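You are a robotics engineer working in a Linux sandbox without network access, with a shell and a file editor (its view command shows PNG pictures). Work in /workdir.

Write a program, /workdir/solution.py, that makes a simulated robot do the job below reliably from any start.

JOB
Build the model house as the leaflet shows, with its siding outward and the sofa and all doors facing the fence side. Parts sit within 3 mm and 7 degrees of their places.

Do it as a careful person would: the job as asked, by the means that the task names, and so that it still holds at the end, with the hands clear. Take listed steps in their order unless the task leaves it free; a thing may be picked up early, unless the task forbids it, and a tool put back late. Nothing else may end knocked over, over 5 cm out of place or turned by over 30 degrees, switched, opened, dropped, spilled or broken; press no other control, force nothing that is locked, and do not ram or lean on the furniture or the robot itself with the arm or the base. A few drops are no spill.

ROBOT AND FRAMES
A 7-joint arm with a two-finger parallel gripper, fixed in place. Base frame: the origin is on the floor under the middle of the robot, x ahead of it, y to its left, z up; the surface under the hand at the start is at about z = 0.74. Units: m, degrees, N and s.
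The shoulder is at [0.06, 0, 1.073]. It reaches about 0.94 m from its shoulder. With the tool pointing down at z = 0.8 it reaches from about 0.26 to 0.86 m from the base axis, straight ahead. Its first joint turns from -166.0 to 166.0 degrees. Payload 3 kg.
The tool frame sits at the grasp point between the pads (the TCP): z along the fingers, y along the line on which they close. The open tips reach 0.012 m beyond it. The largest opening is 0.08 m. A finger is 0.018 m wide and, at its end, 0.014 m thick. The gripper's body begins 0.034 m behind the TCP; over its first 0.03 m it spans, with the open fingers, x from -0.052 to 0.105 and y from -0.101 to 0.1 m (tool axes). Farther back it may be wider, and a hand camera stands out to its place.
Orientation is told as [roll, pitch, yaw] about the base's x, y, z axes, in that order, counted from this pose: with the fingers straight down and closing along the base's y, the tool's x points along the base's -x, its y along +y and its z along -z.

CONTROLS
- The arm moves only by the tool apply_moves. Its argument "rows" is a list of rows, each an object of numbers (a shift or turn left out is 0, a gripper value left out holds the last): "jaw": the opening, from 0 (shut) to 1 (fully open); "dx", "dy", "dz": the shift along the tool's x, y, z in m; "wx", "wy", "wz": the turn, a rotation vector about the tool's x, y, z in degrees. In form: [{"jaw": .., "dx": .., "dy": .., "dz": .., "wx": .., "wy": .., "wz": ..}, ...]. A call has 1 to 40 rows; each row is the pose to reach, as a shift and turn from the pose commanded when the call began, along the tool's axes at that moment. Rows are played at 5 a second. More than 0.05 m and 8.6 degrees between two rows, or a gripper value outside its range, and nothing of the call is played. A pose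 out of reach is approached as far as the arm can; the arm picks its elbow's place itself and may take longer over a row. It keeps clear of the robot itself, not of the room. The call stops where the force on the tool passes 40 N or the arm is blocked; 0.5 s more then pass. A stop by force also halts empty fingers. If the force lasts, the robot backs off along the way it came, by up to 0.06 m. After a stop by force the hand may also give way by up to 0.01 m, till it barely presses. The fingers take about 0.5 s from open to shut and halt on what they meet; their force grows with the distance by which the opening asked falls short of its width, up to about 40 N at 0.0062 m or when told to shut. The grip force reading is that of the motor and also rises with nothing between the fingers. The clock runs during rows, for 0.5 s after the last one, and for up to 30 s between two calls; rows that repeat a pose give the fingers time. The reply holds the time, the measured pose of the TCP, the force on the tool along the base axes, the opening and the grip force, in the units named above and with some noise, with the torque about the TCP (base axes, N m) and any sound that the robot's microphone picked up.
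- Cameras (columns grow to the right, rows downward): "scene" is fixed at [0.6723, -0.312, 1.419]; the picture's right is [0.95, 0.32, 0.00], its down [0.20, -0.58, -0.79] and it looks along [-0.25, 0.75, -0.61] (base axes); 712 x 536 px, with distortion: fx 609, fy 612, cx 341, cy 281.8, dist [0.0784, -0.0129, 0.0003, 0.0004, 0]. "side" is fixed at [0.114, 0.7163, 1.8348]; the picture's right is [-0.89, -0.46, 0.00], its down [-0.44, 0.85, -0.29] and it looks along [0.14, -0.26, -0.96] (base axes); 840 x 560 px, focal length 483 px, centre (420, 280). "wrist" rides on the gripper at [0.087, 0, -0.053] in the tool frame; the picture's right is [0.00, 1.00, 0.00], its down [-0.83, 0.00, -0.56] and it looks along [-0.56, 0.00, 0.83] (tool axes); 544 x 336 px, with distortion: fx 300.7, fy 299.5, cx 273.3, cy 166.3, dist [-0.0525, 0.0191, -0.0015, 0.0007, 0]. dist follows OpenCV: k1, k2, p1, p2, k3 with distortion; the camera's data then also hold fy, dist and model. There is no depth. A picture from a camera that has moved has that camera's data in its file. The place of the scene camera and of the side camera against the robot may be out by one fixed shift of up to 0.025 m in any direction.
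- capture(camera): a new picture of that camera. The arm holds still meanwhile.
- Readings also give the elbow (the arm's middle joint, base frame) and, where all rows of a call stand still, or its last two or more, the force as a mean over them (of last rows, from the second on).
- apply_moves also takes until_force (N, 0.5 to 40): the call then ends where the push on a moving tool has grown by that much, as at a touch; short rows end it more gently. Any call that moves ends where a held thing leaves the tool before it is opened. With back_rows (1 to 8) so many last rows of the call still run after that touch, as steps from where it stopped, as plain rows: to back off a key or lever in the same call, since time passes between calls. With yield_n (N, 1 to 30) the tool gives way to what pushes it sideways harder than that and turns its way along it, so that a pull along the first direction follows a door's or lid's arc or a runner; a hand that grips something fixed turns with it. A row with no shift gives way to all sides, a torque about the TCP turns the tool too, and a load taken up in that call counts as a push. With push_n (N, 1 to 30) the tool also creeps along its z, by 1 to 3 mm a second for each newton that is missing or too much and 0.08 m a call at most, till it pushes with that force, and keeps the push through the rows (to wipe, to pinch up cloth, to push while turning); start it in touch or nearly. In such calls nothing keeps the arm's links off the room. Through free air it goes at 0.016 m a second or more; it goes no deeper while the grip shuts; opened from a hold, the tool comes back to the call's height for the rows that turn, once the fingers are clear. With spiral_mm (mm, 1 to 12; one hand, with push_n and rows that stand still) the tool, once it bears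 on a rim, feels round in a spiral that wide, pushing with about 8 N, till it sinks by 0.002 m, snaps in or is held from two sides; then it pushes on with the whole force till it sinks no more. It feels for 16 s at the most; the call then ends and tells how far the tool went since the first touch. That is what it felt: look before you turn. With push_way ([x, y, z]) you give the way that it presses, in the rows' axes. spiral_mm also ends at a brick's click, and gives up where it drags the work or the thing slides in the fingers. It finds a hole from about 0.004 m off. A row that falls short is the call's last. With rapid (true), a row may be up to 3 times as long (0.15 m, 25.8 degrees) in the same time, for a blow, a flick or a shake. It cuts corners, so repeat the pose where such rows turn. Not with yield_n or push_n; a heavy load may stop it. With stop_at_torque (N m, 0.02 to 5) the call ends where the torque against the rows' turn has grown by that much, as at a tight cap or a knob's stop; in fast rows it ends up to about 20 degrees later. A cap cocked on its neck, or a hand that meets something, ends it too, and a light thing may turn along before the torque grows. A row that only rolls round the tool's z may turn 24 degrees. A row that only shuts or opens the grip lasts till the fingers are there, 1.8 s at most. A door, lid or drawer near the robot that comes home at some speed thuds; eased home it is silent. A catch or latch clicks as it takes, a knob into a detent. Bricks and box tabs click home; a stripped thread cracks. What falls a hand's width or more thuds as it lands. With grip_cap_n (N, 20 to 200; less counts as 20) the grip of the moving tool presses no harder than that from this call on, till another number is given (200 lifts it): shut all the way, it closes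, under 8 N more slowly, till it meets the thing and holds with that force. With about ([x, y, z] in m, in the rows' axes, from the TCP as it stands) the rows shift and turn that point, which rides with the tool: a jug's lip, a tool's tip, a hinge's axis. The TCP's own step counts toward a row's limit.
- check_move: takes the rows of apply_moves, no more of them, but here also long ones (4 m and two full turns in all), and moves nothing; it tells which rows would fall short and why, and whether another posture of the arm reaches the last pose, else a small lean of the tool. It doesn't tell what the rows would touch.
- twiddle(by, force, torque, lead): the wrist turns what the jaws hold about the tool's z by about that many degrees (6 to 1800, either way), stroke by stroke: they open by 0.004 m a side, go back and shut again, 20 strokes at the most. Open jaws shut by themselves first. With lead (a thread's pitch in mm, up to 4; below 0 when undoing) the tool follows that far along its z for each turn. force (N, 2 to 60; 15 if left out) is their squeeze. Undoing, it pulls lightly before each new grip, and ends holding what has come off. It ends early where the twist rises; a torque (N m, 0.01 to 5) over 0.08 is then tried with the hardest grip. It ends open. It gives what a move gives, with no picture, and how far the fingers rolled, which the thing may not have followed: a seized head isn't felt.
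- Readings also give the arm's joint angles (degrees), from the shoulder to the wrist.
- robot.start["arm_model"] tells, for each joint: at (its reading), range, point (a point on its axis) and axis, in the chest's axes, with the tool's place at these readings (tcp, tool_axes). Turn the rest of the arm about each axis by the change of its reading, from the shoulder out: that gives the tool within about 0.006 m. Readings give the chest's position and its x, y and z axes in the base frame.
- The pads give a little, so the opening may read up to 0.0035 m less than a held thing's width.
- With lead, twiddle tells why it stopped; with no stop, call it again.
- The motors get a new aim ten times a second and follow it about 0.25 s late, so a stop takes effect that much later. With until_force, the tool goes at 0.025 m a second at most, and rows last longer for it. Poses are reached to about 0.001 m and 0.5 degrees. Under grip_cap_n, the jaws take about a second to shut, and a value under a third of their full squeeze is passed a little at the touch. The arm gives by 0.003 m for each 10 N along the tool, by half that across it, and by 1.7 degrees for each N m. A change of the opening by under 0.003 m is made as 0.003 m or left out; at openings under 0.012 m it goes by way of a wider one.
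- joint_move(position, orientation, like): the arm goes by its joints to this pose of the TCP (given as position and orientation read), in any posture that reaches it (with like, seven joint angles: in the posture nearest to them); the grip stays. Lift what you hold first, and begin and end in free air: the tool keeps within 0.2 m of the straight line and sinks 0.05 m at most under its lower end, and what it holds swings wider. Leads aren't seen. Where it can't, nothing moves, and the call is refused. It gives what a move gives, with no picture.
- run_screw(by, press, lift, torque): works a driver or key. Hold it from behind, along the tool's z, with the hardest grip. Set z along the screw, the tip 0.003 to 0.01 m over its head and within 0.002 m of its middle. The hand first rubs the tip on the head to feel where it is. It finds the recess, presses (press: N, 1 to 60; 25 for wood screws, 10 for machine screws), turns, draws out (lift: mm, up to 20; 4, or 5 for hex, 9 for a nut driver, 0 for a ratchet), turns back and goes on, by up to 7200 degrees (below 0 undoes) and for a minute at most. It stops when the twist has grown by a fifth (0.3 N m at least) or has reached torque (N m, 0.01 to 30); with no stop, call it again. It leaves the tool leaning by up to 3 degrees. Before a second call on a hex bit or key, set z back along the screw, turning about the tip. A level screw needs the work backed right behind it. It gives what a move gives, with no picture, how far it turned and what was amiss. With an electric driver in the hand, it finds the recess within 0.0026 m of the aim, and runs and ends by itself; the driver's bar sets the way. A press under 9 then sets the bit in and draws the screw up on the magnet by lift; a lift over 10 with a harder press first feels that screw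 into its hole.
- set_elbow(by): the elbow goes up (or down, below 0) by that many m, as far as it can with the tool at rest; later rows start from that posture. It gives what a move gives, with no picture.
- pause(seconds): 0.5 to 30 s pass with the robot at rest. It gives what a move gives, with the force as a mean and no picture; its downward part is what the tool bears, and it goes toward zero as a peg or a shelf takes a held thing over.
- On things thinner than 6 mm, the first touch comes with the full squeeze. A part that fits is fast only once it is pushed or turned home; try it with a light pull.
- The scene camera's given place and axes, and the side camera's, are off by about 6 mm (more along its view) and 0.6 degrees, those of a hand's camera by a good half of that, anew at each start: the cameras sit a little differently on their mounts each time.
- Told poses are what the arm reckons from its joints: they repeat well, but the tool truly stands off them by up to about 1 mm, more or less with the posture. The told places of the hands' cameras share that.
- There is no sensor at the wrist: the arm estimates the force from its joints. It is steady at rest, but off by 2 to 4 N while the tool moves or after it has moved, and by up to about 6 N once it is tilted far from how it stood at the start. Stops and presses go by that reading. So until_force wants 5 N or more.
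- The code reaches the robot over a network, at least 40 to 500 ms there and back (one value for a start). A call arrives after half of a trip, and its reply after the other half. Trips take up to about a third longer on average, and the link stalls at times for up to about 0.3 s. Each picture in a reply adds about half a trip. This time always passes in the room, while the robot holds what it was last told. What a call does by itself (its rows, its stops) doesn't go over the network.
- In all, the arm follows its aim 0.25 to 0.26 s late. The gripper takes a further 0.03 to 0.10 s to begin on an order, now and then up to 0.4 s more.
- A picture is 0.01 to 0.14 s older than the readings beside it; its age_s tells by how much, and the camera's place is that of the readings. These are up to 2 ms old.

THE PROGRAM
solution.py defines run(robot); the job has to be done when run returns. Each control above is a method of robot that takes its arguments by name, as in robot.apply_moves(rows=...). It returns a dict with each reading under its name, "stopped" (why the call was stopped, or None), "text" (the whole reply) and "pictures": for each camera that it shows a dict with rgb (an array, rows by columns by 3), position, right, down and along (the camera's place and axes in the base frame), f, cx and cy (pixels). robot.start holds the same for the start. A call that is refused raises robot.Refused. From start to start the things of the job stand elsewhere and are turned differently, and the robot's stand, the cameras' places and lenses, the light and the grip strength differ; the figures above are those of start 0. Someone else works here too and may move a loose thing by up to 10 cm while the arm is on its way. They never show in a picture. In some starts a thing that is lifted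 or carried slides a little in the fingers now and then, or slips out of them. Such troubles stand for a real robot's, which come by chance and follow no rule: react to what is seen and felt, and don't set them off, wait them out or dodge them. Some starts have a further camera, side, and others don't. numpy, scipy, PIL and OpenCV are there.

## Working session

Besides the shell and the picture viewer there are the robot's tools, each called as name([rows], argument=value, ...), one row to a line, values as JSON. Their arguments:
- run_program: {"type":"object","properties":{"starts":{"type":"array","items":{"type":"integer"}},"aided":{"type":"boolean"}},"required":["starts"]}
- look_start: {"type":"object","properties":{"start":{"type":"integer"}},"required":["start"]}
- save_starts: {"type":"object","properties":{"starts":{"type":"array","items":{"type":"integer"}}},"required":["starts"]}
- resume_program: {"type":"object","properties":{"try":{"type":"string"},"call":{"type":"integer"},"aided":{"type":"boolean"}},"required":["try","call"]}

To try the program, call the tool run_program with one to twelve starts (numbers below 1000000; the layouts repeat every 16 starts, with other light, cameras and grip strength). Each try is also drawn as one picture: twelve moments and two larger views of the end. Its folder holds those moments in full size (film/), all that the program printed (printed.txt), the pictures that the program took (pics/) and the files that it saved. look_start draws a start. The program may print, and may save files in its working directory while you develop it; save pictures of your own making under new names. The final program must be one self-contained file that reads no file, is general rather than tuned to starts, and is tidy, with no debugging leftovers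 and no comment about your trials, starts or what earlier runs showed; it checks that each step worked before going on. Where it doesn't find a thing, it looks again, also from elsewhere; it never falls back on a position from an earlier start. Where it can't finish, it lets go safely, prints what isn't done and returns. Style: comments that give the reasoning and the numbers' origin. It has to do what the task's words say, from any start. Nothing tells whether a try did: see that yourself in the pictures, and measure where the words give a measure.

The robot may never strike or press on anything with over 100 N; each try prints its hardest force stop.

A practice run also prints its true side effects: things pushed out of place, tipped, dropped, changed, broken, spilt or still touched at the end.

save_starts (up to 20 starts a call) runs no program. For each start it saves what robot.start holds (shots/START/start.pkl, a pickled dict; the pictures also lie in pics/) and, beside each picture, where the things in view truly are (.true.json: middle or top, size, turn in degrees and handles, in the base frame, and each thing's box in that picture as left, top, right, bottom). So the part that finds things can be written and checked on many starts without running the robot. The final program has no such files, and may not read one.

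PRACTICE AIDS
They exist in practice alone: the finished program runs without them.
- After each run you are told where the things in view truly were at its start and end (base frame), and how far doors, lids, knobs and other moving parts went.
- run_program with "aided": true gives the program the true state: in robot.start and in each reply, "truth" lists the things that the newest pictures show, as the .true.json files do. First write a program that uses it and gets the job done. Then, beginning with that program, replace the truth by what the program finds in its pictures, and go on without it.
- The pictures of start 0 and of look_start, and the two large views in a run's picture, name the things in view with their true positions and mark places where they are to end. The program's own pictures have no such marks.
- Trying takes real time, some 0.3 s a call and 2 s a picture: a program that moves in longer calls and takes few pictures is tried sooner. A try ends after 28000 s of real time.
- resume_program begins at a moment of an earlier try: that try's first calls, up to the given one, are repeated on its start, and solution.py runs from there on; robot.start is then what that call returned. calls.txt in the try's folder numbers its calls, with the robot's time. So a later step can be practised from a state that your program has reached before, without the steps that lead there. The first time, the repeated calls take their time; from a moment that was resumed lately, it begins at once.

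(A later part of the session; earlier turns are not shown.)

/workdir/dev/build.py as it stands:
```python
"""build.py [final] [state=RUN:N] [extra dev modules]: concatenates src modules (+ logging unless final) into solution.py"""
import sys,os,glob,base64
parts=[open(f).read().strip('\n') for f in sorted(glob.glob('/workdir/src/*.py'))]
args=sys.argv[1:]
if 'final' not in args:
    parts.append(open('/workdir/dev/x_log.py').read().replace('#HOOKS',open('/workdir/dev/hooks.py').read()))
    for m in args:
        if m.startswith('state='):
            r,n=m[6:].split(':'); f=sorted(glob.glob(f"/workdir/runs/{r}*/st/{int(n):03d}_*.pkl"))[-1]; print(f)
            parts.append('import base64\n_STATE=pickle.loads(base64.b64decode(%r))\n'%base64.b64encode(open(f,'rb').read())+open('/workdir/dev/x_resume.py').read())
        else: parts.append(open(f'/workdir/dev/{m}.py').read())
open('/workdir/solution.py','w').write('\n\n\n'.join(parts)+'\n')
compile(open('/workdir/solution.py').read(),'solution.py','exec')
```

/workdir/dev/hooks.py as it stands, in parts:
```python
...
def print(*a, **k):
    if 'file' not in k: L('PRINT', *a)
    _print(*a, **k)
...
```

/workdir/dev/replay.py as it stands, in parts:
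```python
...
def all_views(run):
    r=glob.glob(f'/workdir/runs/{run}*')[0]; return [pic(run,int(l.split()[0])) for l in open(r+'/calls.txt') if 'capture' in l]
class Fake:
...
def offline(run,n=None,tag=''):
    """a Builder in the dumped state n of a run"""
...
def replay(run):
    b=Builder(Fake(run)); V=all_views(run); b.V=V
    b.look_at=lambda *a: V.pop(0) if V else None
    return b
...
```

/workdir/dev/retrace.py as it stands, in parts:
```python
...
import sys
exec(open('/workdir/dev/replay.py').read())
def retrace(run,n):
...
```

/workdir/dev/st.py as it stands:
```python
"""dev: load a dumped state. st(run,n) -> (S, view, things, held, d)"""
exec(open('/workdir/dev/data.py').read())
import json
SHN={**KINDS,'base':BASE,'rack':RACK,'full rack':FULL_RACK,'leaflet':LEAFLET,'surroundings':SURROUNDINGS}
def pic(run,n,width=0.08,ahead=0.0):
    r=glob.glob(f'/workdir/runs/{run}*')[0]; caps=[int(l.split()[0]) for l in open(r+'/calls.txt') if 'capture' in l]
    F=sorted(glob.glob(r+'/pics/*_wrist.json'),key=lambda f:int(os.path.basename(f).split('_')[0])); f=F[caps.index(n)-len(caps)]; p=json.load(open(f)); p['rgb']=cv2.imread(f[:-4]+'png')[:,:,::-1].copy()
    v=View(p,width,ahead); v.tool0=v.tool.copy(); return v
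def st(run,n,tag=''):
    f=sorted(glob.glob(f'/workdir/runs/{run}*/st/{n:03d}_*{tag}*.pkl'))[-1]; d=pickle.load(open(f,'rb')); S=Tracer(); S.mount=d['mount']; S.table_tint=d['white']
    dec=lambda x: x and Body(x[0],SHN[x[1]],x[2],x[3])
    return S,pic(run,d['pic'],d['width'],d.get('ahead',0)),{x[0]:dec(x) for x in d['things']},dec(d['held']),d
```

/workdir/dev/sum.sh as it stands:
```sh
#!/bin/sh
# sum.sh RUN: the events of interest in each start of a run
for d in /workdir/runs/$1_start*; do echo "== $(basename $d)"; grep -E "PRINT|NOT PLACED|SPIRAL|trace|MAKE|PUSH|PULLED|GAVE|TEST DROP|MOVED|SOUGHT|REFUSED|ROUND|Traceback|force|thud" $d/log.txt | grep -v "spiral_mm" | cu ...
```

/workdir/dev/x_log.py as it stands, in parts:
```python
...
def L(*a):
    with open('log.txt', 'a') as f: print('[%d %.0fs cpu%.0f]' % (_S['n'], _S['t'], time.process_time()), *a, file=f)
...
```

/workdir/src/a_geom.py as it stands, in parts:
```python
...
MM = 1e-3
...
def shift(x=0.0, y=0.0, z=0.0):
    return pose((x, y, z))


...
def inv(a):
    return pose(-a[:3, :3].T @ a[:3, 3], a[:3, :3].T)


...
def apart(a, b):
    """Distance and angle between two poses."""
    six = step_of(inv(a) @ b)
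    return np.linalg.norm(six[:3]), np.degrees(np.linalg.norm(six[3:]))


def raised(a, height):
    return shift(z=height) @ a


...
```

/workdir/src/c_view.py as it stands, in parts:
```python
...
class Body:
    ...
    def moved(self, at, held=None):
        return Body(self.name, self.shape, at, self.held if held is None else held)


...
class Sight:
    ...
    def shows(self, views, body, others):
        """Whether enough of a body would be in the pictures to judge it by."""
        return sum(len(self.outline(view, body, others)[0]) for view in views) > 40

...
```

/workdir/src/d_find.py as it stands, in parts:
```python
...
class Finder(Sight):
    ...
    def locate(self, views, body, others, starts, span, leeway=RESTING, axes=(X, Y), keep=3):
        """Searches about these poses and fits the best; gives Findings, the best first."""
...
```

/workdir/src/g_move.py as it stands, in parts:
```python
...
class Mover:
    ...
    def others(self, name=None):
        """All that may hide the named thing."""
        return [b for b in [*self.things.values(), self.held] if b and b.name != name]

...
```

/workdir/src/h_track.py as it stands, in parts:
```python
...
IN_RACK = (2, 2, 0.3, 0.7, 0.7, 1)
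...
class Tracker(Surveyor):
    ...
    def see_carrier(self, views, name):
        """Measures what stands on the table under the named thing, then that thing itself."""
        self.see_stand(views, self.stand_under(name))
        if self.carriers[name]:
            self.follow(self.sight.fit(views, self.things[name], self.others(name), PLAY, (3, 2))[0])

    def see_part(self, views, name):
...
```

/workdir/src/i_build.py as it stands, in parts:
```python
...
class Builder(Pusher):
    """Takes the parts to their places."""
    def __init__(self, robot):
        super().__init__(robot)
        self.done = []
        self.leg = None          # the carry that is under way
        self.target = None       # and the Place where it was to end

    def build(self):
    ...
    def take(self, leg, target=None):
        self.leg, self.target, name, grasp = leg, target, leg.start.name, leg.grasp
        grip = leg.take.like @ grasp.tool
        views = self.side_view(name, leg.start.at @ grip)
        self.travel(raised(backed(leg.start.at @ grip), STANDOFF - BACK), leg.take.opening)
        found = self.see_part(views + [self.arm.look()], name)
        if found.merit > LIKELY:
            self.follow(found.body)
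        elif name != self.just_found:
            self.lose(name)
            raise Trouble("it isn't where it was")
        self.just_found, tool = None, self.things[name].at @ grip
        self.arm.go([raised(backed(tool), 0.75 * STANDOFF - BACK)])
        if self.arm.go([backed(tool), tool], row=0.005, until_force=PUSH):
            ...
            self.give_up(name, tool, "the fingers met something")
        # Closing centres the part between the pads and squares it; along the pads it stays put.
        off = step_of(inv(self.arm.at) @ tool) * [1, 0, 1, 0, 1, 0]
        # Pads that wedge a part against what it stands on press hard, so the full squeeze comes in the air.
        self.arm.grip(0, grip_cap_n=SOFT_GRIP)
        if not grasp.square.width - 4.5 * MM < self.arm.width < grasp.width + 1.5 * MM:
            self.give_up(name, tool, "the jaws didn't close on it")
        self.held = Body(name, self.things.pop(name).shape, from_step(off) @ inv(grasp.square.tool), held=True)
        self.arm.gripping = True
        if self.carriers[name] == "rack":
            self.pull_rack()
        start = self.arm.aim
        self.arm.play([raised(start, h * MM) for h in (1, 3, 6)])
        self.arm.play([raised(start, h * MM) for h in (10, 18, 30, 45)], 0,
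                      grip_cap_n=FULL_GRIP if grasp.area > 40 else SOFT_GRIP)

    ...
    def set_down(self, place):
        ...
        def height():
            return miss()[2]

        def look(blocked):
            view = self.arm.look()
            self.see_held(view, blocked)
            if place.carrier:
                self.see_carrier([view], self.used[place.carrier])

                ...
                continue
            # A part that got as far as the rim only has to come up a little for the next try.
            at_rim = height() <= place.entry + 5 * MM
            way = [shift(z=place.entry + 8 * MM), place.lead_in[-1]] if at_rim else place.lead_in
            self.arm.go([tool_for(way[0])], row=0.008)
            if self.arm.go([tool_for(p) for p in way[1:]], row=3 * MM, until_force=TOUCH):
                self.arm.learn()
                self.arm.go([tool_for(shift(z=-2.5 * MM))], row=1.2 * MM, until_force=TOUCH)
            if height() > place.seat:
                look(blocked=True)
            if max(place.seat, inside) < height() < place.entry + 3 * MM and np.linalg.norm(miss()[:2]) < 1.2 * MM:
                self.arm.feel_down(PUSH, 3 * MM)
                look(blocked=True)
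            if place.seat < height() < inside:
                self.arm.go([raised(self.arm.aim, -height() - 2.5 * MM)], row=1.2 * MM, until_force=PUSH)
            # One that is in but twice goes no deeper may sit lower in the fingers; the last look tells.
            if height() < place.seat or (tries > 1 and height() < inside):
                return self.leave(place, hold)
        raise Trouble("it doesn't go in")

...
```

```bash
cd /workdir && cat > /tmp/t.py <<'E'
exec(open('/workdir/dev/replay.py').read())
import re,time
# see_part with a wider search, on all takes from the rack in the kept runs
for f in sorted(glob.glob('/workdir/runs/03[57]*/log.txt')):
    run=f.split('/')[-2]; name=None
    for l in open(f):
        if ' TAKE ' in l: name=' '.join(l.split()[4:6])
        if 'see_part' in l and name and name.split()[0] in ('fence','wall'):
            n=int(l.split()[0][1:]); b=offline(run,n,'part')
            if not b.carriers[name]: continue
            caps=[int(x.split()[0]) for x in open(f[:-7]+'calls.txt') if 'capture' in x]; k=caps.index(n)
            views=[pic(run,c,b.d['width'],b.d['ahead']) for c in caps[k-1:k+1]]; part=b.things[name]
            R=[b.sight.locate(views,part,b.others(name),[part.at],s*MM,IN_RACK) for s in (5,12)]
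            d=apart(R[0][0].body.at,R[1][0].body.at)[0]/MM
            if d>0.7 or 'fence' in name: print(run,n,name,'moved %.1f'%d,[('%.2f'%x.merit,round(apart(x.body.at,part.at)[0]/MM,1)) for r in R for x in r[:1 if r is R[0] else 3]])
E
python /tmp/t.py
```

```text
035_start235 384 fence 2 moved 0.0 [('1.63', np.float64(1.5)), ('1.63', np.float64(1.5))]
035_start235 403 fence 2 moved 0.0 [('1.64', np.float64(1.2)), ('1.64', np.float64(1.2))]
035_start235 422 fence 1 moved 0.0 [('1.69', np.float64(1.8)), ('1.69', np.float64(1.8))]
035_start237 344 fence 2 moved 0.0 [('1.64', np.float64(0.9)), ('1.64', np.float64(0.9))]
035_start237 363 fence 2 moved 0.0 [('1.60', np.float64(0.9)), ('1.60', np.float64(0.9))]
035_start237 380 fence 1 moved 0.0 [('1.52', np.float64(2.9)), ('1.52', np.float64(2.9))]
035_start238 343 fence 2 moved 0.0 [('1.65', np.float64(0.2)), ('1.65', np.float64(0.2))]
035_start238 362 fence 2 moved 0.0 [('1.66', np.float64(1.0)), ('1.66', np.float64(1.0))]
035_start238 381 fence 1 moved 0.0 [('1.58', np.float64(2.9)), ('1.58', np.float64(2.9))]
035_start238 402 fence 1 moved 0.0 [('1.71', np.float64(1.0)), ('1.71', np.float64(1.0))]
037_start240 330 fence 2 moved 0.0 [('1.64', np.float64(0.6)), ('1.64', np.float64(0.6))]
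037_start240 349 fence 2 moved 0.0 [('1.62', np.float64(0.5)), ('1.62', np.float64(0.5))]
037_start240 368 fence 1 moved 0.0 [('1.62', np.float64(1.1)), ('1.62', np.float64(1.1))]
037_start241 301 fence 1 moved 0.0 [('1.67', np.float64(0.7)), ('1.67', np.float64(0.7))]
037_start241 320 fence 1 moved 0.0 [('1.63', np.float64(0.8)), ('1.63', np.float64(0.8))]
037_start241 339 fence 2 moved 10.0 [('1.70', np.float64(1.5)), ('1.57', np.float64(11.4))]
037_start242 303 fence 2 moved 0.0 [('1.61', np.float64(0.5)), ('1.61', np.float64(0.5))]
037_start242 322 fence 2 moved 0.0 [('1.64', np.float64(1.1)), ('1.64', np.float64(1.1))]
037_start242 341 fence 1 moved 0.0 [('1.65', np.float64(2.6)), ('1.65', np.float64(2.6))]
037_start243 336 fence 2 moved 0.0 [('1.68', np.float64(0.7)), ('1.68', np.float64(0.7))]
037_start243 355 fence 2 moved 0.0 [('1.70', np.float64(0.4)), ('1.70', np.float64(0.4))]
037_start243 375 fence 1 moved 10.0 [('1.54', np.float64(1.2)), ('1.64', np.float64(10.0))]
037_start243 394 fence 1 moved 10.0 [('1.53', np.float64(1.0)), ('1.69', np.float64(9.8))]
037_start244 342 fence 2 moved 10.0 [('1.67', np.float64(1.4)), ('1.56', np.float64(11.3))]
037_start244 361 fence 2 moved 0.0 [('1.70', np.float64(0.7)), ('1.70', np.float64(0.7))]
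037_start244 380 fence 1 moved 10.0 [('1.67', np.float64(3.2)), ('1.56', np.float64(6.8))]
037_start245 388 fence 2 moved 0.0 [('1.56', np.float64(1.8)), ('1.56', np.float64(1.8))]
037_start245 407 fence 2 moved 0.0 [('1.57', np.float64(0.8)), ('1.57', np.float64(0.8))]
037_start245 426 fence 1 moved 0.0 [('1.52', np.float64(2.4)), ('1.52', np.float64(2.4))]
```

```bash
cd /workdir && PYTHONPATH=. python - <<'E'
from dev.ed import *
f='src/h_track.py'
sub(f,'''        if self.carriers[name]:
            return self.sight.locate(views, part, self.others(name), [part.at], 5 * MM, IN_RACK)[0]
''','''        if self.carriers[name]:   # a fence has play along a wall's slot, and nearly fits one picket further on
            near = [part.at @ shift(x * MM) for x in (0, -10, 10)]
            return self.sight.locate(views, part, self.others(name), near, 5 * MM, IN_RACK)[0]
''')
f='src/i_build.py'
sub(f,'''        self.target = None       # and the Place where it was to end
''','''        self.target = None       # the Place where it was to end
        self.taken = None        # and its part, as it sat in the fingers at first
''')
sub(f,'''        self.arm.gripping = True
        if self.carriers''','''        self.arm.gripping, self.taken = True, self.held
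        if self.carriers''')
sub(f,'''        def look(blocked):
            view''','''        def slid_to_rim():
            self.held = self.taken
            return self.held.moved(inv(self.arm.at) @ raised(self.arm.at @ self.held.at, place.entry - height()))

        def look(blocked):
            view''')
sub(f,'''            if height() > place.seat:
                look(blocked=True)
            if max(''','''            if height() > place.seat:
                # Stopped a little short of the rim, it has slid down the pads, which the picture hardly shows.
                if 3 * MM < height() - place.entry < 10 * MM:
                    self.held = slid_to_rim()
                look(blocked=True)
            if max(''')
E
sed -i 's/R=\[b.sight.locate(views,part,b.others(name),\[part.at\],s\*MM,IN_RACK) for s in (5,12)\]/R=[b.sight.locate(views,part,b.others(name),[part.at],5*MM,IN_RACK),b.sight.locate(views,part,b.others(name),[part.at@shift(x*MM) for x in (0,-10,10)],5*MM,IN_RACK)]/' /tmp/t.py && python /tmp/t.py | sed 's/np.float64//g'; sed -n '/^class Body/,/^[a-z]/p' src/*.py | head -20
```

```text
035_start235 384 fence 2 moved 0.0 [('1.63', (1.5)), ('1.63', (1.5)), ('1.54', (11.6)), ('1.51', (8.5))]
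035_start235 403 fence 2 moved 0.0 [('1.64', (1.2)), ('1.64', (1.2)), ('1.51', (9.1)), ('1.48', (11.0))]
035_start235 422 fence 1 moved 0.0 [('1.69', (1.8)), ('1.69', (1.8)), ('1.57', (8.4)), ('1.55', (11.7))]
035_start237 344 fence 2 moved 0.0 [('1.64', (0.9)), ('1.64', (0.9)), ('1.54', (10.3)), ('1.45', (9.9))]
035_start237 363 fence 2 moved 0.0 [('1.60', (0.9)), ('1.60', (0.9)), ('1.47', (10.8)), ('1.42', (9.2))]
035_start237 380 fence 1 moved 0.0 [('1.52', (2.9)), ('1.52', (2.9)), ('1.42', (7.1)), ('1.39', (13.0))]
035_start238 343 fence 2 moved 0.0 [('1.65', (0.2)), ('1.65', (0.2)), ('1.53', (10.2)), ('1.51', (9.8))]
035_start238 362 fence 2 moved 0.0 [('1.66', (1.0)), ('1.66', (1.0)), ('1.52', (11.0)), ('1.48', (9.0))]
035_start238 381 fence 1 moved 0.0 [('1.58', (2.9)), ('1.58', (2.9)), ('1.49', (7.2))]
035_start238 402 fence 1 moved 0.0 [('1.71', (1.0)), ('1.71', (1.0)), ('1.58', (10.0)), ('1.53', (10.1))]
037_start240 330 fence 2 moved 0.0 [('1.64', (0.6)), ('1.64', (0.6)), ('1.54', (10.0)), ('1.49', (10.1))]
037_start240 349 fence 2 moved 0.0 [('1.62', (0.5)), ('1.62', (0.5)), ('1.48', (10.1)), ('1.46', (9.9))]
037_start240 368 fence 1 moved 0.0 [('1.62', (1.1)), ('1.62', (1.1)), ('1.54', (11.0)), ('1.53', (9.0))]
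037_start241 301 fence 1 moved 0.0 [('1.67', (0.7)), ('1.67', (0.7)), ('1.59', (10.2)), ('1.58', (9.9))]
037_start241 320 fence 1 moved 0.0 [('1.63', (0.8)), ('1.63', (0.8)), ('1.51', (10.2)), ('1.50', (9.8))]
037_start241 339 fence 2 moved 0.0 [('1.70', (1.5)), ('1.70', (1.5)), ('1.57', (11.4)), ('1.55', (8.7))]
037_start242 303 fence 2 moved 0.0 [('1.61', (0.5)), ('1.61', (0.5)), ('1.51', (9.9)), ('1.48', (10.1))]
037_start242 322 fence 2 moved 0.0 [('1.64', (1.1)), ('1.64', (1.1)), ('1.50', (11.0))]
037_start242 341 fence 1 moved 0.0 [('1.65', (2.6)), ('1.65', (2.6)), ('1.54', (7.5))]
037_start243 336 fence 2 moved 0.0 [('1.68', (0.7)), ('1.68', (0.7)), ('1.57', (9.7)), ('1.53', (10.3))]
037_start243 355 fence 2 moved 0.0 [('1.70', (0.4)), ('1.70', (0.4)), ('1.54', (10.3)), ('1.52', (9.7))]
037_start243 375 fence 1 moved 10.0 [('1.54', (1.2)), ('1.64', (10.0)), ('1.54', (1.2)), ('1.39', (10.1))]
037_start243 394 fence 1 moved 10.0 [('1.53', (1.0)), ('1.69', (9.8)), ('1.53', (1.0)), ('1.36', (10.2))]
037_start244 342 fence 2 moved 0.0 [('1.67', (1.4)), ('1.67', (1.4)), ('1.55', (8.8))]
037_start244 361 fence 2 moved 0.0 [('1.70', (0.7)), ('1.70', (0.7)), ('1.54', (10.4)), ('1.54', (9.6))]
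037_start244 380 fence 1 moved 0.0 [('1.67', (3.2)), ('1.67', (3.2)), ('1.56', (6.8)), ('1.54', (13.2))]
037_start245 388 fence 2 moved 0.0 [('1.56', (1.8)), ('1.56', (1.8)), ('1.47', (8.3)), ('1.44', (11.8))]
037_start245 407 fence 2 moved 0.0 [('1.57', (0.8)), ('1.57', (0.8)), ('1.44', (9.2)), ('1.40', (10.7))]
037_start245 426 fence 1 moved 0.0 [('1.52', (2.4)), ('1.52', (2.4)), ('1.43', (7.7)), ('1.42', (12.3))]
class Body:
    """A shape at a pose: in the base frame, or in the tool frame while it is held."""

    def __init__(self, name, shape, at, held=False):
        self.name, self.shape, self.at, self.held = name, shape, at, held

    def moved(self, at, held=None):
        return Body(self.name, self.shape, at, self.held if held is None else held)


FINGER, OTHER_FINGER = make_finger(1), make_finger(-1)


def fingers(opening):
```

```bash
cd /workdir && cat > dev/x_slide.py <<'E'
# dev experiment: the program believes a part higher in the fingers than it is, as after an unseen slide
_sdice = np.random.default_rng(os.getpid()); _slid = set()
_take0 = Builder.take
def _take_slid(s, leg, target=None):
    _take0(s, leg, target)
    if s.held.name not in _slid and _sdice.uniform() < 0.7:
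        d = _sdice.uniform(3, 8) * MM; _slid.add(s.held.name); L('TEST SLIDE', s.held.name, round(d / MM, 1))
        s.held = s.taken = s.held.moved(inv(s.arm.at) @ raised(s.arm.at @ s.held.at, d))
Builder.take = _take_slid
E
python dev/build.py x_slide && sed -i 's/TEST DROP/TEST/' dev/sum.sh
```

```text
(no output)
```

run_program(starts=[246,247,248,249], aided=true)

```text
start 246: the program ran to its end; ended at 83 s after 32 calls; force stops 0; side effects: none; picture: runs/038_start246/film.png
truly, at the start (base frame, m): garden base middle [0.56, 0.282, 0.75], turned 89.0 degrees; end wall middle [0.43, 0.623, 0.789], turned -90.0 degrees; end wall middle [0.475, 0.623, 0.789], turned -90.0 degrees; window wall middle [0.52, 0.623, 0.785], turned -90.0 degrees; door wall middle [0.385, 0.623, 0.785], turned -90.0 degrees; fence panel middle [0.588, 0.669, 0.768], turned -90.0 degrees; fence panel middle [0.588, 0.579, 0.768], turned -90.0 degrees; model sofa middle [0.33, 0.476, 0.753], turned -145.0 degrees; model water heater middle [0.377, 0.317, 0.763], turned 32.0 degrees; attic floor middle [0.612, 0.014, 0.753], turned -79.0 degrees; house roof middle [0.453, 0.022, 0.768], turned -3.0 degrees; chimney middle [0.341, 0.124, 0.761], turned -30.0 degrees; model garage middle [0.575, -0.203, 0.762], turned -51.0 degrees; garage roof middle [0.398, -0.199, 0.748], turned -172.0 degrees; model pool middle [0.351, 0.236, 0.75], turned 12.0 degrees; model doghouse middle [0.735, -0.177, 0.755], turned 125.0 degrees
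truly, at the end (base frame, m): garden base middle [0.56, 0.282, 0.75], turned 89.0 degrees; end wall middle [0.43, 0.623, 0.789], turned -90.0 degrees; end wall middle [0.475, 0.623, 0.789], turned -90.0 degrees; window wall middle [0.52, 0.623, 0.785], turned -90.0 degrees; door wall middle [0.385, 0.623, 0.785], turned -90.0 degrees; fence panel middle [0.588, 0.669, 0.768], turned -90.0 degrees; fence panel middle [0.588, 0.579, 0.768], turned -90.0 degrees; model sofa middle [0.33, 0.476, 0.753], turned -145.0 degrees; model water heater middle [0.377, 0.317, 0.763], turned 32.0 degrees; attic floor middle [0.612, 0.014, 0.753], turned -79.0 degrees; house roof middle [0.453, 0.022, 0.768], turned -3.0 degrees; chimney middle [0.341, 0.124, 0.761], turned -30.0 degrees; model garage middle [0.575, -0.203, 0.762], turned -51.0 degrees; garage roof middle [0.398, -0.199, 0.748], turned -172.0 degrees; model pool middle [0.351, 0.236, 0.75], turned 12.0 degrees; model doghouse middle [0.735, -0.177, 0.755], turned 125.0 degrees
Stopped: the parts in the rack couldn't be told apart.
Not done: sofa, heater, left wall, right wall, door wall, window wall, garage, attic floor, garage roof, house roof, pool, doghouse, chimney, right fence, left fence

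start 247: the program ran to its end; ended at 882 s after 378 calls; force stops 0; side effects: none; picture: runs/038_start247/film.png
truly, at the start (base frame, m): garden base middle [0.356, 0.48, 0.75], turned -44.0 degrees; end wall middle [0.0, 0.629, 0.789], turned -54.0 degrees; end wall middle [0.037, 0.656, 0.789], turned -54.0 degrees; window wall middle [0.074, 0.682, 0.785], turned -54.0 degrees; door wall middle [-0.036, 0.603, 0.785], turned -54.0 degrees; fence panel middle [0.103, 0.758, 0.768], turned -54.0 degrees; fence panel middle [0.155, 0.685, 0.768], turned -54.0 degrees; model sofa middle [0.294, 0.308, 0.753], turned 1.0 degrees; model water heater middle [0.162, 0.472, 0.763], turned -65.0 degrees; attic floor middle [0.625, 0.32, 0.753], turned 136.0 degrees; house roof middle [0.465, 0.205, 0.768], turned -126.0 degrees; chimney middle [0.533, 0.061, 0.761], turned -82.0 degrees; model garage middle [0.601, 0.172, 0.762], turned -135.0 degrees; garage roof middle [0.644, 0.067, 0.748], turned -73.0 degrees; model pool middle [0.164, 0.331, 0.75], turned 121.0 degrees; model doghouse middle [0.736, 0.248, 0.755], turned 15.0 degrees
truly, at the end (base frame, m): garden base middle [0.356, 0.478, 0.75], turned -44.0 degrees; end wall middle [0.28, 0.599, 0.791], turned -134.0 degrees; end wall middle [0.371, 0.512, 0.791], turned 46.0 degrees; window wall middle [0.357, 0.588, 0.787], turned 136.0 degrees; door wall middle [0.294, 0.523, 0.787], turned -44.0 degrees; fence panel middle [0.274, 0.434, 0.77], turned -44.0 degrees; fence panel middle [0.206, 0.499, 0.77], turned -44.0 degrees; model sofa middle [0.318, 0.574, 0.768], turned -43.0 degrees; model water heater middle [0.36, 0.542, 0.776], turned -84.0 degrees; attic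 floor middle [0.325, 0.556, 0.835], turned 136.0 degrees; house roof middle [0.325, 0.556, 0.858], turned -44.0 degrees; chimney middle [0.363, 0.52, 0.877], turned -44.0 degrees; model garage middle [0.416, 0.483, 0.777], turned -44.0 degrees; garage roof middle [0.416, 0.483, 0.8], turned 136.0 degrees; model pool middle [0.481, 0.429, 0.765], turned 166.0 degrees; model doghouse middle [0.414, 0.359, 0.77], turned -44.0 degrees
The house is built.

start 248: the program ran to its end; ended at 1079 s after 438 calls; force stops 0; side effects: none; picture: runs/038_start248/film.png
truly, at the start (base frame, m): garden base middle [0.292, 0.506, 0.75], turned -45.0 degrees; end wall middle [0.006, 0.606, 0.789], turned -44.0 degrees; end wall middle [0.037, 0.639, 0.789], turned -44.0 degrees; window wall middle [0.068, 0.671, 0.785], turned -44.0 degrees; door wall middle [-0.025, 0.574, 0.785], turned -44.0 degrees; fence panel middle [0.082, 0.752, 0.768], turned -44.0 degrees; fence panel middle [0.147, 0.69, 0.768], turned -44.0 degrees; model sofa middle [-0.071, 0.526, 0.753], turned -111.0 degrees; model water heater middle [0.121, 0.399, 0.763], turned -135.0 degrees; attic floor middle [0.509, 0.352, 0.753], turned -40.0 degrees; house roof middle [0.431, 0.219, 0.768], turned -45.0 degrees; chimney middle [0.293, 0.166, 0.761], turned -56.0 degrees; model garage middle [0.673, 0.278, 0.762], turned 134.0 degrees; garage roof middle [0.626, 0.154, 0.748], turned 64.0 degrees; model pool middle [0.259, 0.275, 0.75], turned -70.0 degrees; model doghouse middle [0.772, 0.309, 0.755], turned -23.0 degrees
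truly, at the end (base frame, m): garden base middle [0.291, 0.5, 0.75], turned -46.0 degrees; end wall middle [0.22, 0.624, 0.791], turned -136.0 degrees; end wall middle [0.308, 0.533, 0.791], turned 44.0 degrees; window wall middle [0.296, 0.61, 0.787], turned 134.0 degrees; door wall middle [0.232, 0.547, 0.787], turned -46.0 degrees; fence panel middle [0.208, 0.459, 0.77], turned -46.0 degrees; fence panel middle [0.143, 0.526, 0.77], turned -46.0 degrees; model sofa middle [0.258, 0.597, 0.768], turned -46.0 degrees; model water heater middle [0.297, 0.564, 0.776], turned -133.0 degrees; attic floor middle [0.264, 0.579, 0.835], turned -46.0 degrees; house roof middle [0.264, 0.579, 0.858], turned -46.0 degrees; chimney middle [0.3, 0.542, 0.877], turned -46.0 degrees; model garage middle [0.351, 0.503, 0.777], turned -46.0 degrees; garage roof middle [0.351, 0.503, 0.8], turned 134.0 degrees; model pool middle [0.415, 0.447, 0.765], turned -12.0 degrees; model doghouse middle [0.344, 0.38, 0.77], turned -46.0 degrees
doghouse: it doesn't seem to sit right
The house is built.

start 249: the program ran to its end; ended at 1038 s after 431 calls; force stops 0; side effects: none; picture: runs/038_start249/film.png
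truly, at the start (base frame, m): garden base middle [0.5, 0.178, 0.75], turned 94.0 degrees; end wall middle [0.481, 0.501, 0.789], turned -82.0 degrees; end wall middle [0.526, 0.508, 0.789], turned -82.0 degrees; window wall middle [0.57, 0.515, 0.785], turned -82.0 degrees; door wall middle [0.437, 0.495, 0.785], turned -82.0 degrees; fence panel middle [0.631, 0.569, 0.768], turned -82.0 degrees; fence panel middle [0.644, 0.48, 0.768], turned -82.0 degrees; model sofa middle [0.274, 0.476, 0.753], turned 40.0 degrees; model water heater middle [0.297, 0.004, 0.763], turned 137.0 degrees; attic floor middle [0.558, -0.084, 0.753], turned -91.0 degrees; house roof middle [0.412, -0.089, 0.768], turned -85.0 degrees; chimney middle [0.308, -0.1, 0.761], turned 132.0 degrees; model garage middle [0.539, -0.308, 0.762], turned 116.0 degrees; garage roof middle [0.387, -0.264, 0.748], turned -63.0 degrees; model pool middle [0.309, 0.15, 0.75], turned -14.0 degrees; model doghouse middle [0.602, -0.188, 0.755], turned -113.0 degrees
truly, at the end (base frame, m): garden base middle [0.499, 0.178, 0.75], turned 94.0 degrees; end wall middle [0.474, 0.037, 0.791], turned 4.0 degrees; end wall middle [0.465, 0.163, 0.791], turned -176.0 degrees; window wall middle [0.425, 0.097, 0.787], turned -86.0 degrees; door wall middle [0.515, 0.103, 0.787], turned 94.0 degrees; fence panel middle [0.596, 0.062, 0.77], turned -86.0 degrees; fence panel middle [0.589, 0.156, 0.77], turned 94.0 degrees; model sofa middle [0.464, 0.082, 0.768], turned 94.0 degrees; model water heater middle [0.454, 0.133, 0.776], turned 124.0 degrees; attic floor middle [0.47, 0.1, 0.835], turned -86.0 degrees; house roof middle [0.47, 0.1, 0.858], turned 94.0 degrees; chimney middle [0.466, 0.152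, 0.877], turned -176.0 degrees; model garage middle [0.451, 0.214, 0.777], turned 94.0 degrees; garage roof middle [0.451, 0.214, 0.8], turned -86.0 degrees; model pool middle [0.439, 0.297, 0.765], turned 42.0 degrees; model doghouse middle [0.535, 0.304, 0.77], turned 94.0 degrees
window wall: it doesn't seem to sit right
The house is built.
```

```bash
cd /workdir; cut -c1-260 runs/038_start246/log.txt; cat src/h_survey.py
```

```text
[4 6s cpu4] cand base ['e0.65 p0.92']
[27 51s cpu7] calibrated -0.1 -5.6 1.0 0.3 0.0 -0.1 table 0.7394 vs truth [ 0.4 -0.6 -0.5] yaw -0.4 tilt 0
[27 51s cpu17] cand rack ['e0.72 p0.72']
[27 51s cpu17]   confirm rack True
[29 66s cpu18]   fences_on ['e0.65 p0.66', 'e0.43 p0.72', 'e0.28 p0.91']
[29 66s cpu19]   fences_on ['e0.53 p0.65', 'e0.00 p0.88', 'e0.01 p0.87']
[29 66s cpu21]   walls_on ['e0.48 p0.08', 'e0.93 p0.83', 'e0.90 p0.86', 'e0.88 p0.78']
[31 76s cpu22]   fences_on ['e0.53 p0.53', 'e0.16 p0.46', 'e0.17 p0.29']
[31 76s cpu23]   fences_on ['e0.54 p0.53', 'e0.09 p0.88', 'e0.04 p0.88']
[31 76s cpu26]   walls_on ['e0.38 p0.13', 'e0.94 p0.78', 'e0.93 p0.58', 'e0.91 p0.54']
[31 76s cpu26] PRINT Stopped: the parts in the rack couldn't be told apart.
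[32 82s cpu26] DONE 0 MB 371
[32 82s cpu26] PRINT Not done: sofa, heater, left wall, right wall, door wall, window wall, garage, attic floor, garage roof, house roof, pool, doghouse, chimney, right fence, left fence
[32 82s cpu26] END
# ---------------------------------------------------------------- the survey

LIKELY, SURE = 1.0, 1.35   # of a Finding's merit: edges and paint each count up to 1
LEAD = 0.06                # what one way round must have over the other to be believed


def lawn_in(picture):
    """Roughly where a fixed camera sees the most grass green within reach, or None."""
    view = View(picture)
    red, green, blue = cv2.split(view.smooth)
    rows, columns = np.nonzero((green > 1.18 * red) & (green > 1.35 * blue) & (green > 25))
    rays = np.c_[(np.c_[columns, rows] - view.centre) / view.focal, np.ones(len(rows))] @ view.told[:3, :3].T
    points = view.told[:3, 3] + rays * (TABLE - view.told[2, 3]) / rays[:, 2:]
    points = points[np.linalg.norm(points - SHOULDER, axis=1) < 0.94]
    if len(points) < 200:
        return None
    points = points[np.linalg.norm(points - np.median(points, axis=0), axis=1) < 1.1 * BASE.radius]
    return np.percentile(points, [3, 97], axis=0).mean(0) if len(points) else None


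class Surveyor(Mover):
    """Finds the things on the table with the hand camera."""

    def __init__(self, robot):
        super().__init__(robot)
        self.views = []   # the pictures of a search that is under way
        self.slots = []   # the rack's Places, each with the longest part that it takes

    def survey(self):
        self.find_base()
        self.find_leaflet()
        self.unknown = TALLEST["part"]
        self.scan(0)
        self.calibrate()
        self.find_table()
        self.find_rack()
        for name, shape in LOOSE.items():
            self.put(self.find(name, shape))
        self.unknown, self.views = TALLEST["loose part"], []

    def add_view(self, target, distance, dip, headings):
        view = self.look_at(np.array(target), distance, dip, headings)
        self.views += [view] if view else []
        return [view] if view else []

    def find_base(self):
        hints = [lawn_in(picture) for name, picture in self.arm.robot.start["pictures"].items() if name != "wrist"]
        ahead = bearing(self.arm.at[:3, 3])
        sweep = [apply(flat(*SHOULDER[:2], TABLE, ahead + a), 0.52 * X) for a in (0, 35, -35, 70, -70)]
        for point in [h for h in hints if h is not None] + sweep:
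            for aside in (25, -25):
                self.add_view(point, 0.43, 64, [bearing(point) + aside, bearing(point)])
            self.sight.take_white(self.views)
            found = self.candidates(self.views, "base", BASE, point, 0.35)
            if found and found[0].paint > 0.5:
                body, _ = self.sight.fit(self.views, found[0].body, [], (10, 10, 10, 1, 1, 3), (12, 8, 5, 3))
                return self.put(body)
        raise Trouble("the base wasn't found")

    def find_leaflet(self):
        """It stands behind the base and faces the robot; the hand has to keep off it."""
        base = self.things["base"]
        away = base.at @ turn(Z, 0 if base.at[:2, 1] @ base.at[:2, 3] > 0 else 180)
        body, behind = Body("leaflet", LEAFLET, away), apply(away, (0, 0.22, 0.04))
        for aside in (0, 20, -20):
            starts = [away @ flat(0, 0.2, BASE.low[2], a) for a in range(-33, 34, 3)]
            found = self.sight.locate(self.views[-4:], body, [base], starts, 0.15, (5, 5, 5, 1, 1, 3))[0]
            if found.merit > LIKELY:
                return self.put(found.body)
            self.add_view(behind, 0.5, 50, [bearing(behind) + aside])
        raise Trouble("the leaflet wasn't found")

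    def scan(self, aside):
        """Two rows of pictures along the table, which the leaflet stands square to."""
        square = flat(*self.things["base"].at[:2, 3], self.table, yaw_of(self.things["leaflet"].at))
        heading = yaw_of(square) + 90 + aside
        near = [(x, -0.185, 0.35, 80) for x in (-0.33, -0.11, 0.11, 0.33, 0.5)]
        far = [(x, y, 0.38, 62) for x, y in ((0.5, 0.11), (0.3, 0.13), (-0.35, 0))]
        for x, y, distance, dip in near + far:
            point = apply(square, (x, y, 0))
            self.add_view(point, distance, dip, [heading, bearing(point)])
        self.sight.take_white(self.views)

    def calibrate(self):
        """The base seen with the hand turned all round tells where the camera really sits."""
        middle = self.things["base"].at[:3, 3]
        for aside, dip in ((150, 72), (75, 56), (-80, 56)):
            self.add_view(middle, 0.3, dip, bearing(middle) + aside * np.array([1, 0.85, 0.7]))
        base, _ = self.sight.fit(self.views, self.things["base"], self.others("base"), (10, 10, 10, 0.3, 0.3, 3),
                                 (12, 8, 5, 3, 2), calibrate=True)
        # The base leaves the camera's height open by a few mm; the fingers in the pictures settle it.
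        rough, known, fits = self.sight.mount, fingers(FULL_OPENING), []
        for nearer in (0, 2.5 * MM, -2.5 * MM):
            self.sight.mount = shift(z=nearer) @ rough
            body, _ = self.sight.fit(self.views, base, self.others("base"), (3, 3, 3, 0.2, 0.2, 1), (10, 6, 4, 2),
                                     calibrate=True, known=known)
            edges = np.mean([self.sight.quality(self.views, b, self.others(b.name))[0] for b in [body, *known]])
            fits.append((edges, body, self.sight.mount))
        edges, base, self.sight.mount = max(fits, key=lambda fit: fit[0])
        if edges < 0.5:
            raise Trouble("the camera couldn't be calibrated")
        self.table = base.at[2, 3] + BASE.low[2]
        self.put(self.standing(base))
        self.put(self.sight.fit(self.views, self.standing(self.things["leaflet"]), self.others("leaflet"),
                                RESTING, (8, 5, 3))[0])

    def find_table(self):
        """Its edges bound the search for parts, and tell where the wall and the furniture are."""
        leaflet = self.things["leaflet"].at
        starts = [leaflet @ flat(0, -0.1, 0, a) for a in np.arange(-18, 18.1, 1.5)]
        for aside in (30, -30, None):
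            best, *rivals = self.sight.locate(self.views, Body("table", TABLE_TOP, leaflet), self.others(), starts,
                                              0.2, (10, 10, 0.5, 0.05, 0.05, 1))
            # Its rim is pale on pale, so it need only stand out from the other tries.
            if best.edges > 0.4 or best.edges > 2 * max([0.1] + [rival.edges for rival in rivals]):
                self.top = best.body.moved(flat(*best.body.at[:2, 3], self.table, yaw_of(best.body.at)))
                return self.put(Body("surroundings", SURROUNDINGS, self.top.at))
            if aside:
                self.scan(aside)
        raise Trouble("the table's edges weren't found")

    def standing(self, body):
        """The body set level on the table."""
        return body.moved(flat(*body.at[:2, 3], self.table - body.shape.low[2], yaw_of(body.at)))

    def candidates(self, views, name, shape, centre, span):
        """Findings of a shape standing on the table at the likeliest patches of paint, the best first."""
        others, room, found = self.others(name), self.room(name, -1), []
        height = self.table + min(0.6 * (shape.high - shape.low)[2], 0.025)
        feet = self.sight.seeds(views, shape, height, centre, span, others) * [1, 1, 0] + self.table * Z
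        if self.top:
            feet = feet[TABLE_TOP.clearance(apply(inv(self.top.at), feet - 0.01 * Z)) < 10 * MM]
        for foot in [f for f in feet if room.gap(f[None], 5 * MM) > 4 * MM][:6]:
            near = self.sight.best_views(views, foot, 3)
            if near and not (found and found[-1].merit > SURE):
                found.append(self.sight.standing_near(near, Body(name, shape, np.eye(4)), others, self.table,
                                                      foot, 0.01 + 0.5 * shape.radius))
        return sorted(found, key=lambda f: -f.merit)

    def confirm(self, views, finding):
        """Looks closer, and at its front or back, unless a Finding is plain; gives a body or None."""
        name, shape, close = finding.body.name, finding.body.shape, []
        for look in range(3):
            middle = apply(finding.body.at, shape.middle)
            seen, lead = close + self.sight.best_views(views, middle, 2 if close else 3), np.inf
            if close:
                finding = self.sight.standing_near(seen, finding.body, self.others(name), self.table, middle,
                                                   0.005 + 0.2 * shape.radius)
            if shape.period == 360 and shape is not FULL_RACK:
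                finding, rival = self.sight.either_way(seen, finding.body, self.others(name))
                lead = finding.merit - rival.merit
            if close and finding.merit < LIKELY:
                return None
            if (finding.merit > SURE or close) and lead > LEAD / (1 + len(close)):
                return self.standing(finding.body)
            if look < 2:
                faces = yaw_of(finding.body.at) + np.array([90, -90, 60, -60, 120, -120])
                headings = faces if shape.period == 360 else bearing(middle) + np.array([0, 45, -45, 90])
                headings = sorted(headings, key=lambda h: abs(wrap(h - bearing(middle) - 30)))
                self.put(finding.body)
                close += self.add_view(middle, 0.19 + shape.radius, 50, np.roll(headings, -3 * look))
                del self.things[name]
        return None

    def find(self, name, shape):
        """Looks for a thing in the pictures so far, then in new ones from other sides."""
        for aside in (30, -30, None):
            found = self.candidates(self.views, name, shape, self.things["base"].at[:2, 3], 0.75)
            for finding in [f for f in found if f.merit > 0.8 * LIKELY][:3]:
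                body = self.confirm(self.views, finding)
                if body:
                    return body
            if aside:
                self.scan(aside)
        raise Trouble(f"the {name} wasn't found")

    def find_rack(self):
        """Finds the rack and its end with the fences, then which wall stands where and which way round."""
        self.put(self.standing(self.find("rack", FULL_RACK)))
        rack, views = self.things["rack"].at, []
        middle = apply(rack, 0.03 * Z)
        for heading in sorted(yaw_of(rack) + np.array([90, -90]), key=lambda h: abs(wrap(h - bearing(middle)))):
            views += self.add_view(middle, 0.28, 58, heading + np.array([0, 15, -15, 30, -30]))
            rack = max((self.fences_on(views, rack @ turn(Z, way)) for way in (0, 180)),
                       key=lambda found: sum(f.merit for f in found))
            self.put(rack[0].body)
            contents = rack[1:] + self.walls_on(views, rack[0].body.at)
            rack = rack[0].body.at
            if len(contents) == 6 and min(f.merit for f in contents) > LIKELY:
                for finding in contents:
                    at = flat(*finding.body.at[:2, 3], rack[2, 3], yaw_of(finding.body.at))
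                    self.put(finding.body.moved(at), "rack")
                # Each slot takes a part that is no longer than the one it held, either way round.
                self.slots = [(Place("rack", (*slot, 0, yaw), TAB_DEEP), np.ptp(f.body.shape.hull[:, 0]))
                              for slot, f in zip(RACK_FENCE_SLOTS + RACK_WALL_SLOTS, contents) for yaw in (0, 180)]
                return
        raise Trouble("the parts in the rack couldn't be told apart")

    def fences_on(self, views, at):
        """Findings of a rack about this pose and of the two fences in it."""
        views = views + self.sight.best_views(self.views, at[:3, 3], 2)
        rack = self.sight.locate(views, Body("rack", FULL_RACK, at), self.others("rack"), [at], 10 * MM)[0]
        rack.body = self.standing(rack.body)
        slots = [rack.body.at @ shift(x * MM, y * MM) for x, y in RACK_FENCE_SLOTS]
        fences = [self.sight.locate(views, Body(f"fence {k + 1}", FENCE, slot), [rack.body], [slot], 4 * MM)[0]
                  for k, slot in enumerate(slots)]
        return [Finding(Body("rack", RACK, rack.body.at), rack.edges, rack.paint), *fences]

    def walls_on(self, views, at):
        """Findings of the four walls in the rack, or none if two orders fit about as well."""
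        unnamed = [Body(f"wall {k + 1}", WALLS["end wall"], at @ shift(x * MM, y * MM))
                   for k, (x, y) in enumerate(RACK_WALL_SLOTS)]
        found = [{shape: self.sight.either_way(views, Body(wall.name, shape, wall.at), self.others() + unnamed)[0]
                  for shape in WALLS.values()} for wall in unnamed]
        wanted = [step.shape for step in STEPS if step.shape in WALLS.values()]
        orders = [[slot[shape] for slot, shape in zip(found, order)] for order in set(itertools.permutations(wanted))]
        best, rival = sorted(orders, key=lambda order: -sum(w.merit for w in order))[:2]
        return best if sum(w.merit - r.merit for w, r in zip(best, rival)) > LEAD else []
```

```bash
cd /workdir && python - <<'E'
from PIL import Image, ImageDraw
import glob
fs=sorted(glob.glob('runs/038_start246/pics/*_wrist.png'))
print(len(fs))
W,H=408,252
sheet=Image.new('RGB',(W*4,H*4))
for i,f in enumerate(fs[:16]):
    im=Image.open(f).convert('RGB').resize((W,H)); ImageDraw.Draw(im).text((5,5),f.split('/')[-1],fill='yellow')
    sheet.paste(im,((i%4)*W,(i//4)*H))
sheet.save('/tmp/a.png')
E
```

```text
16
```

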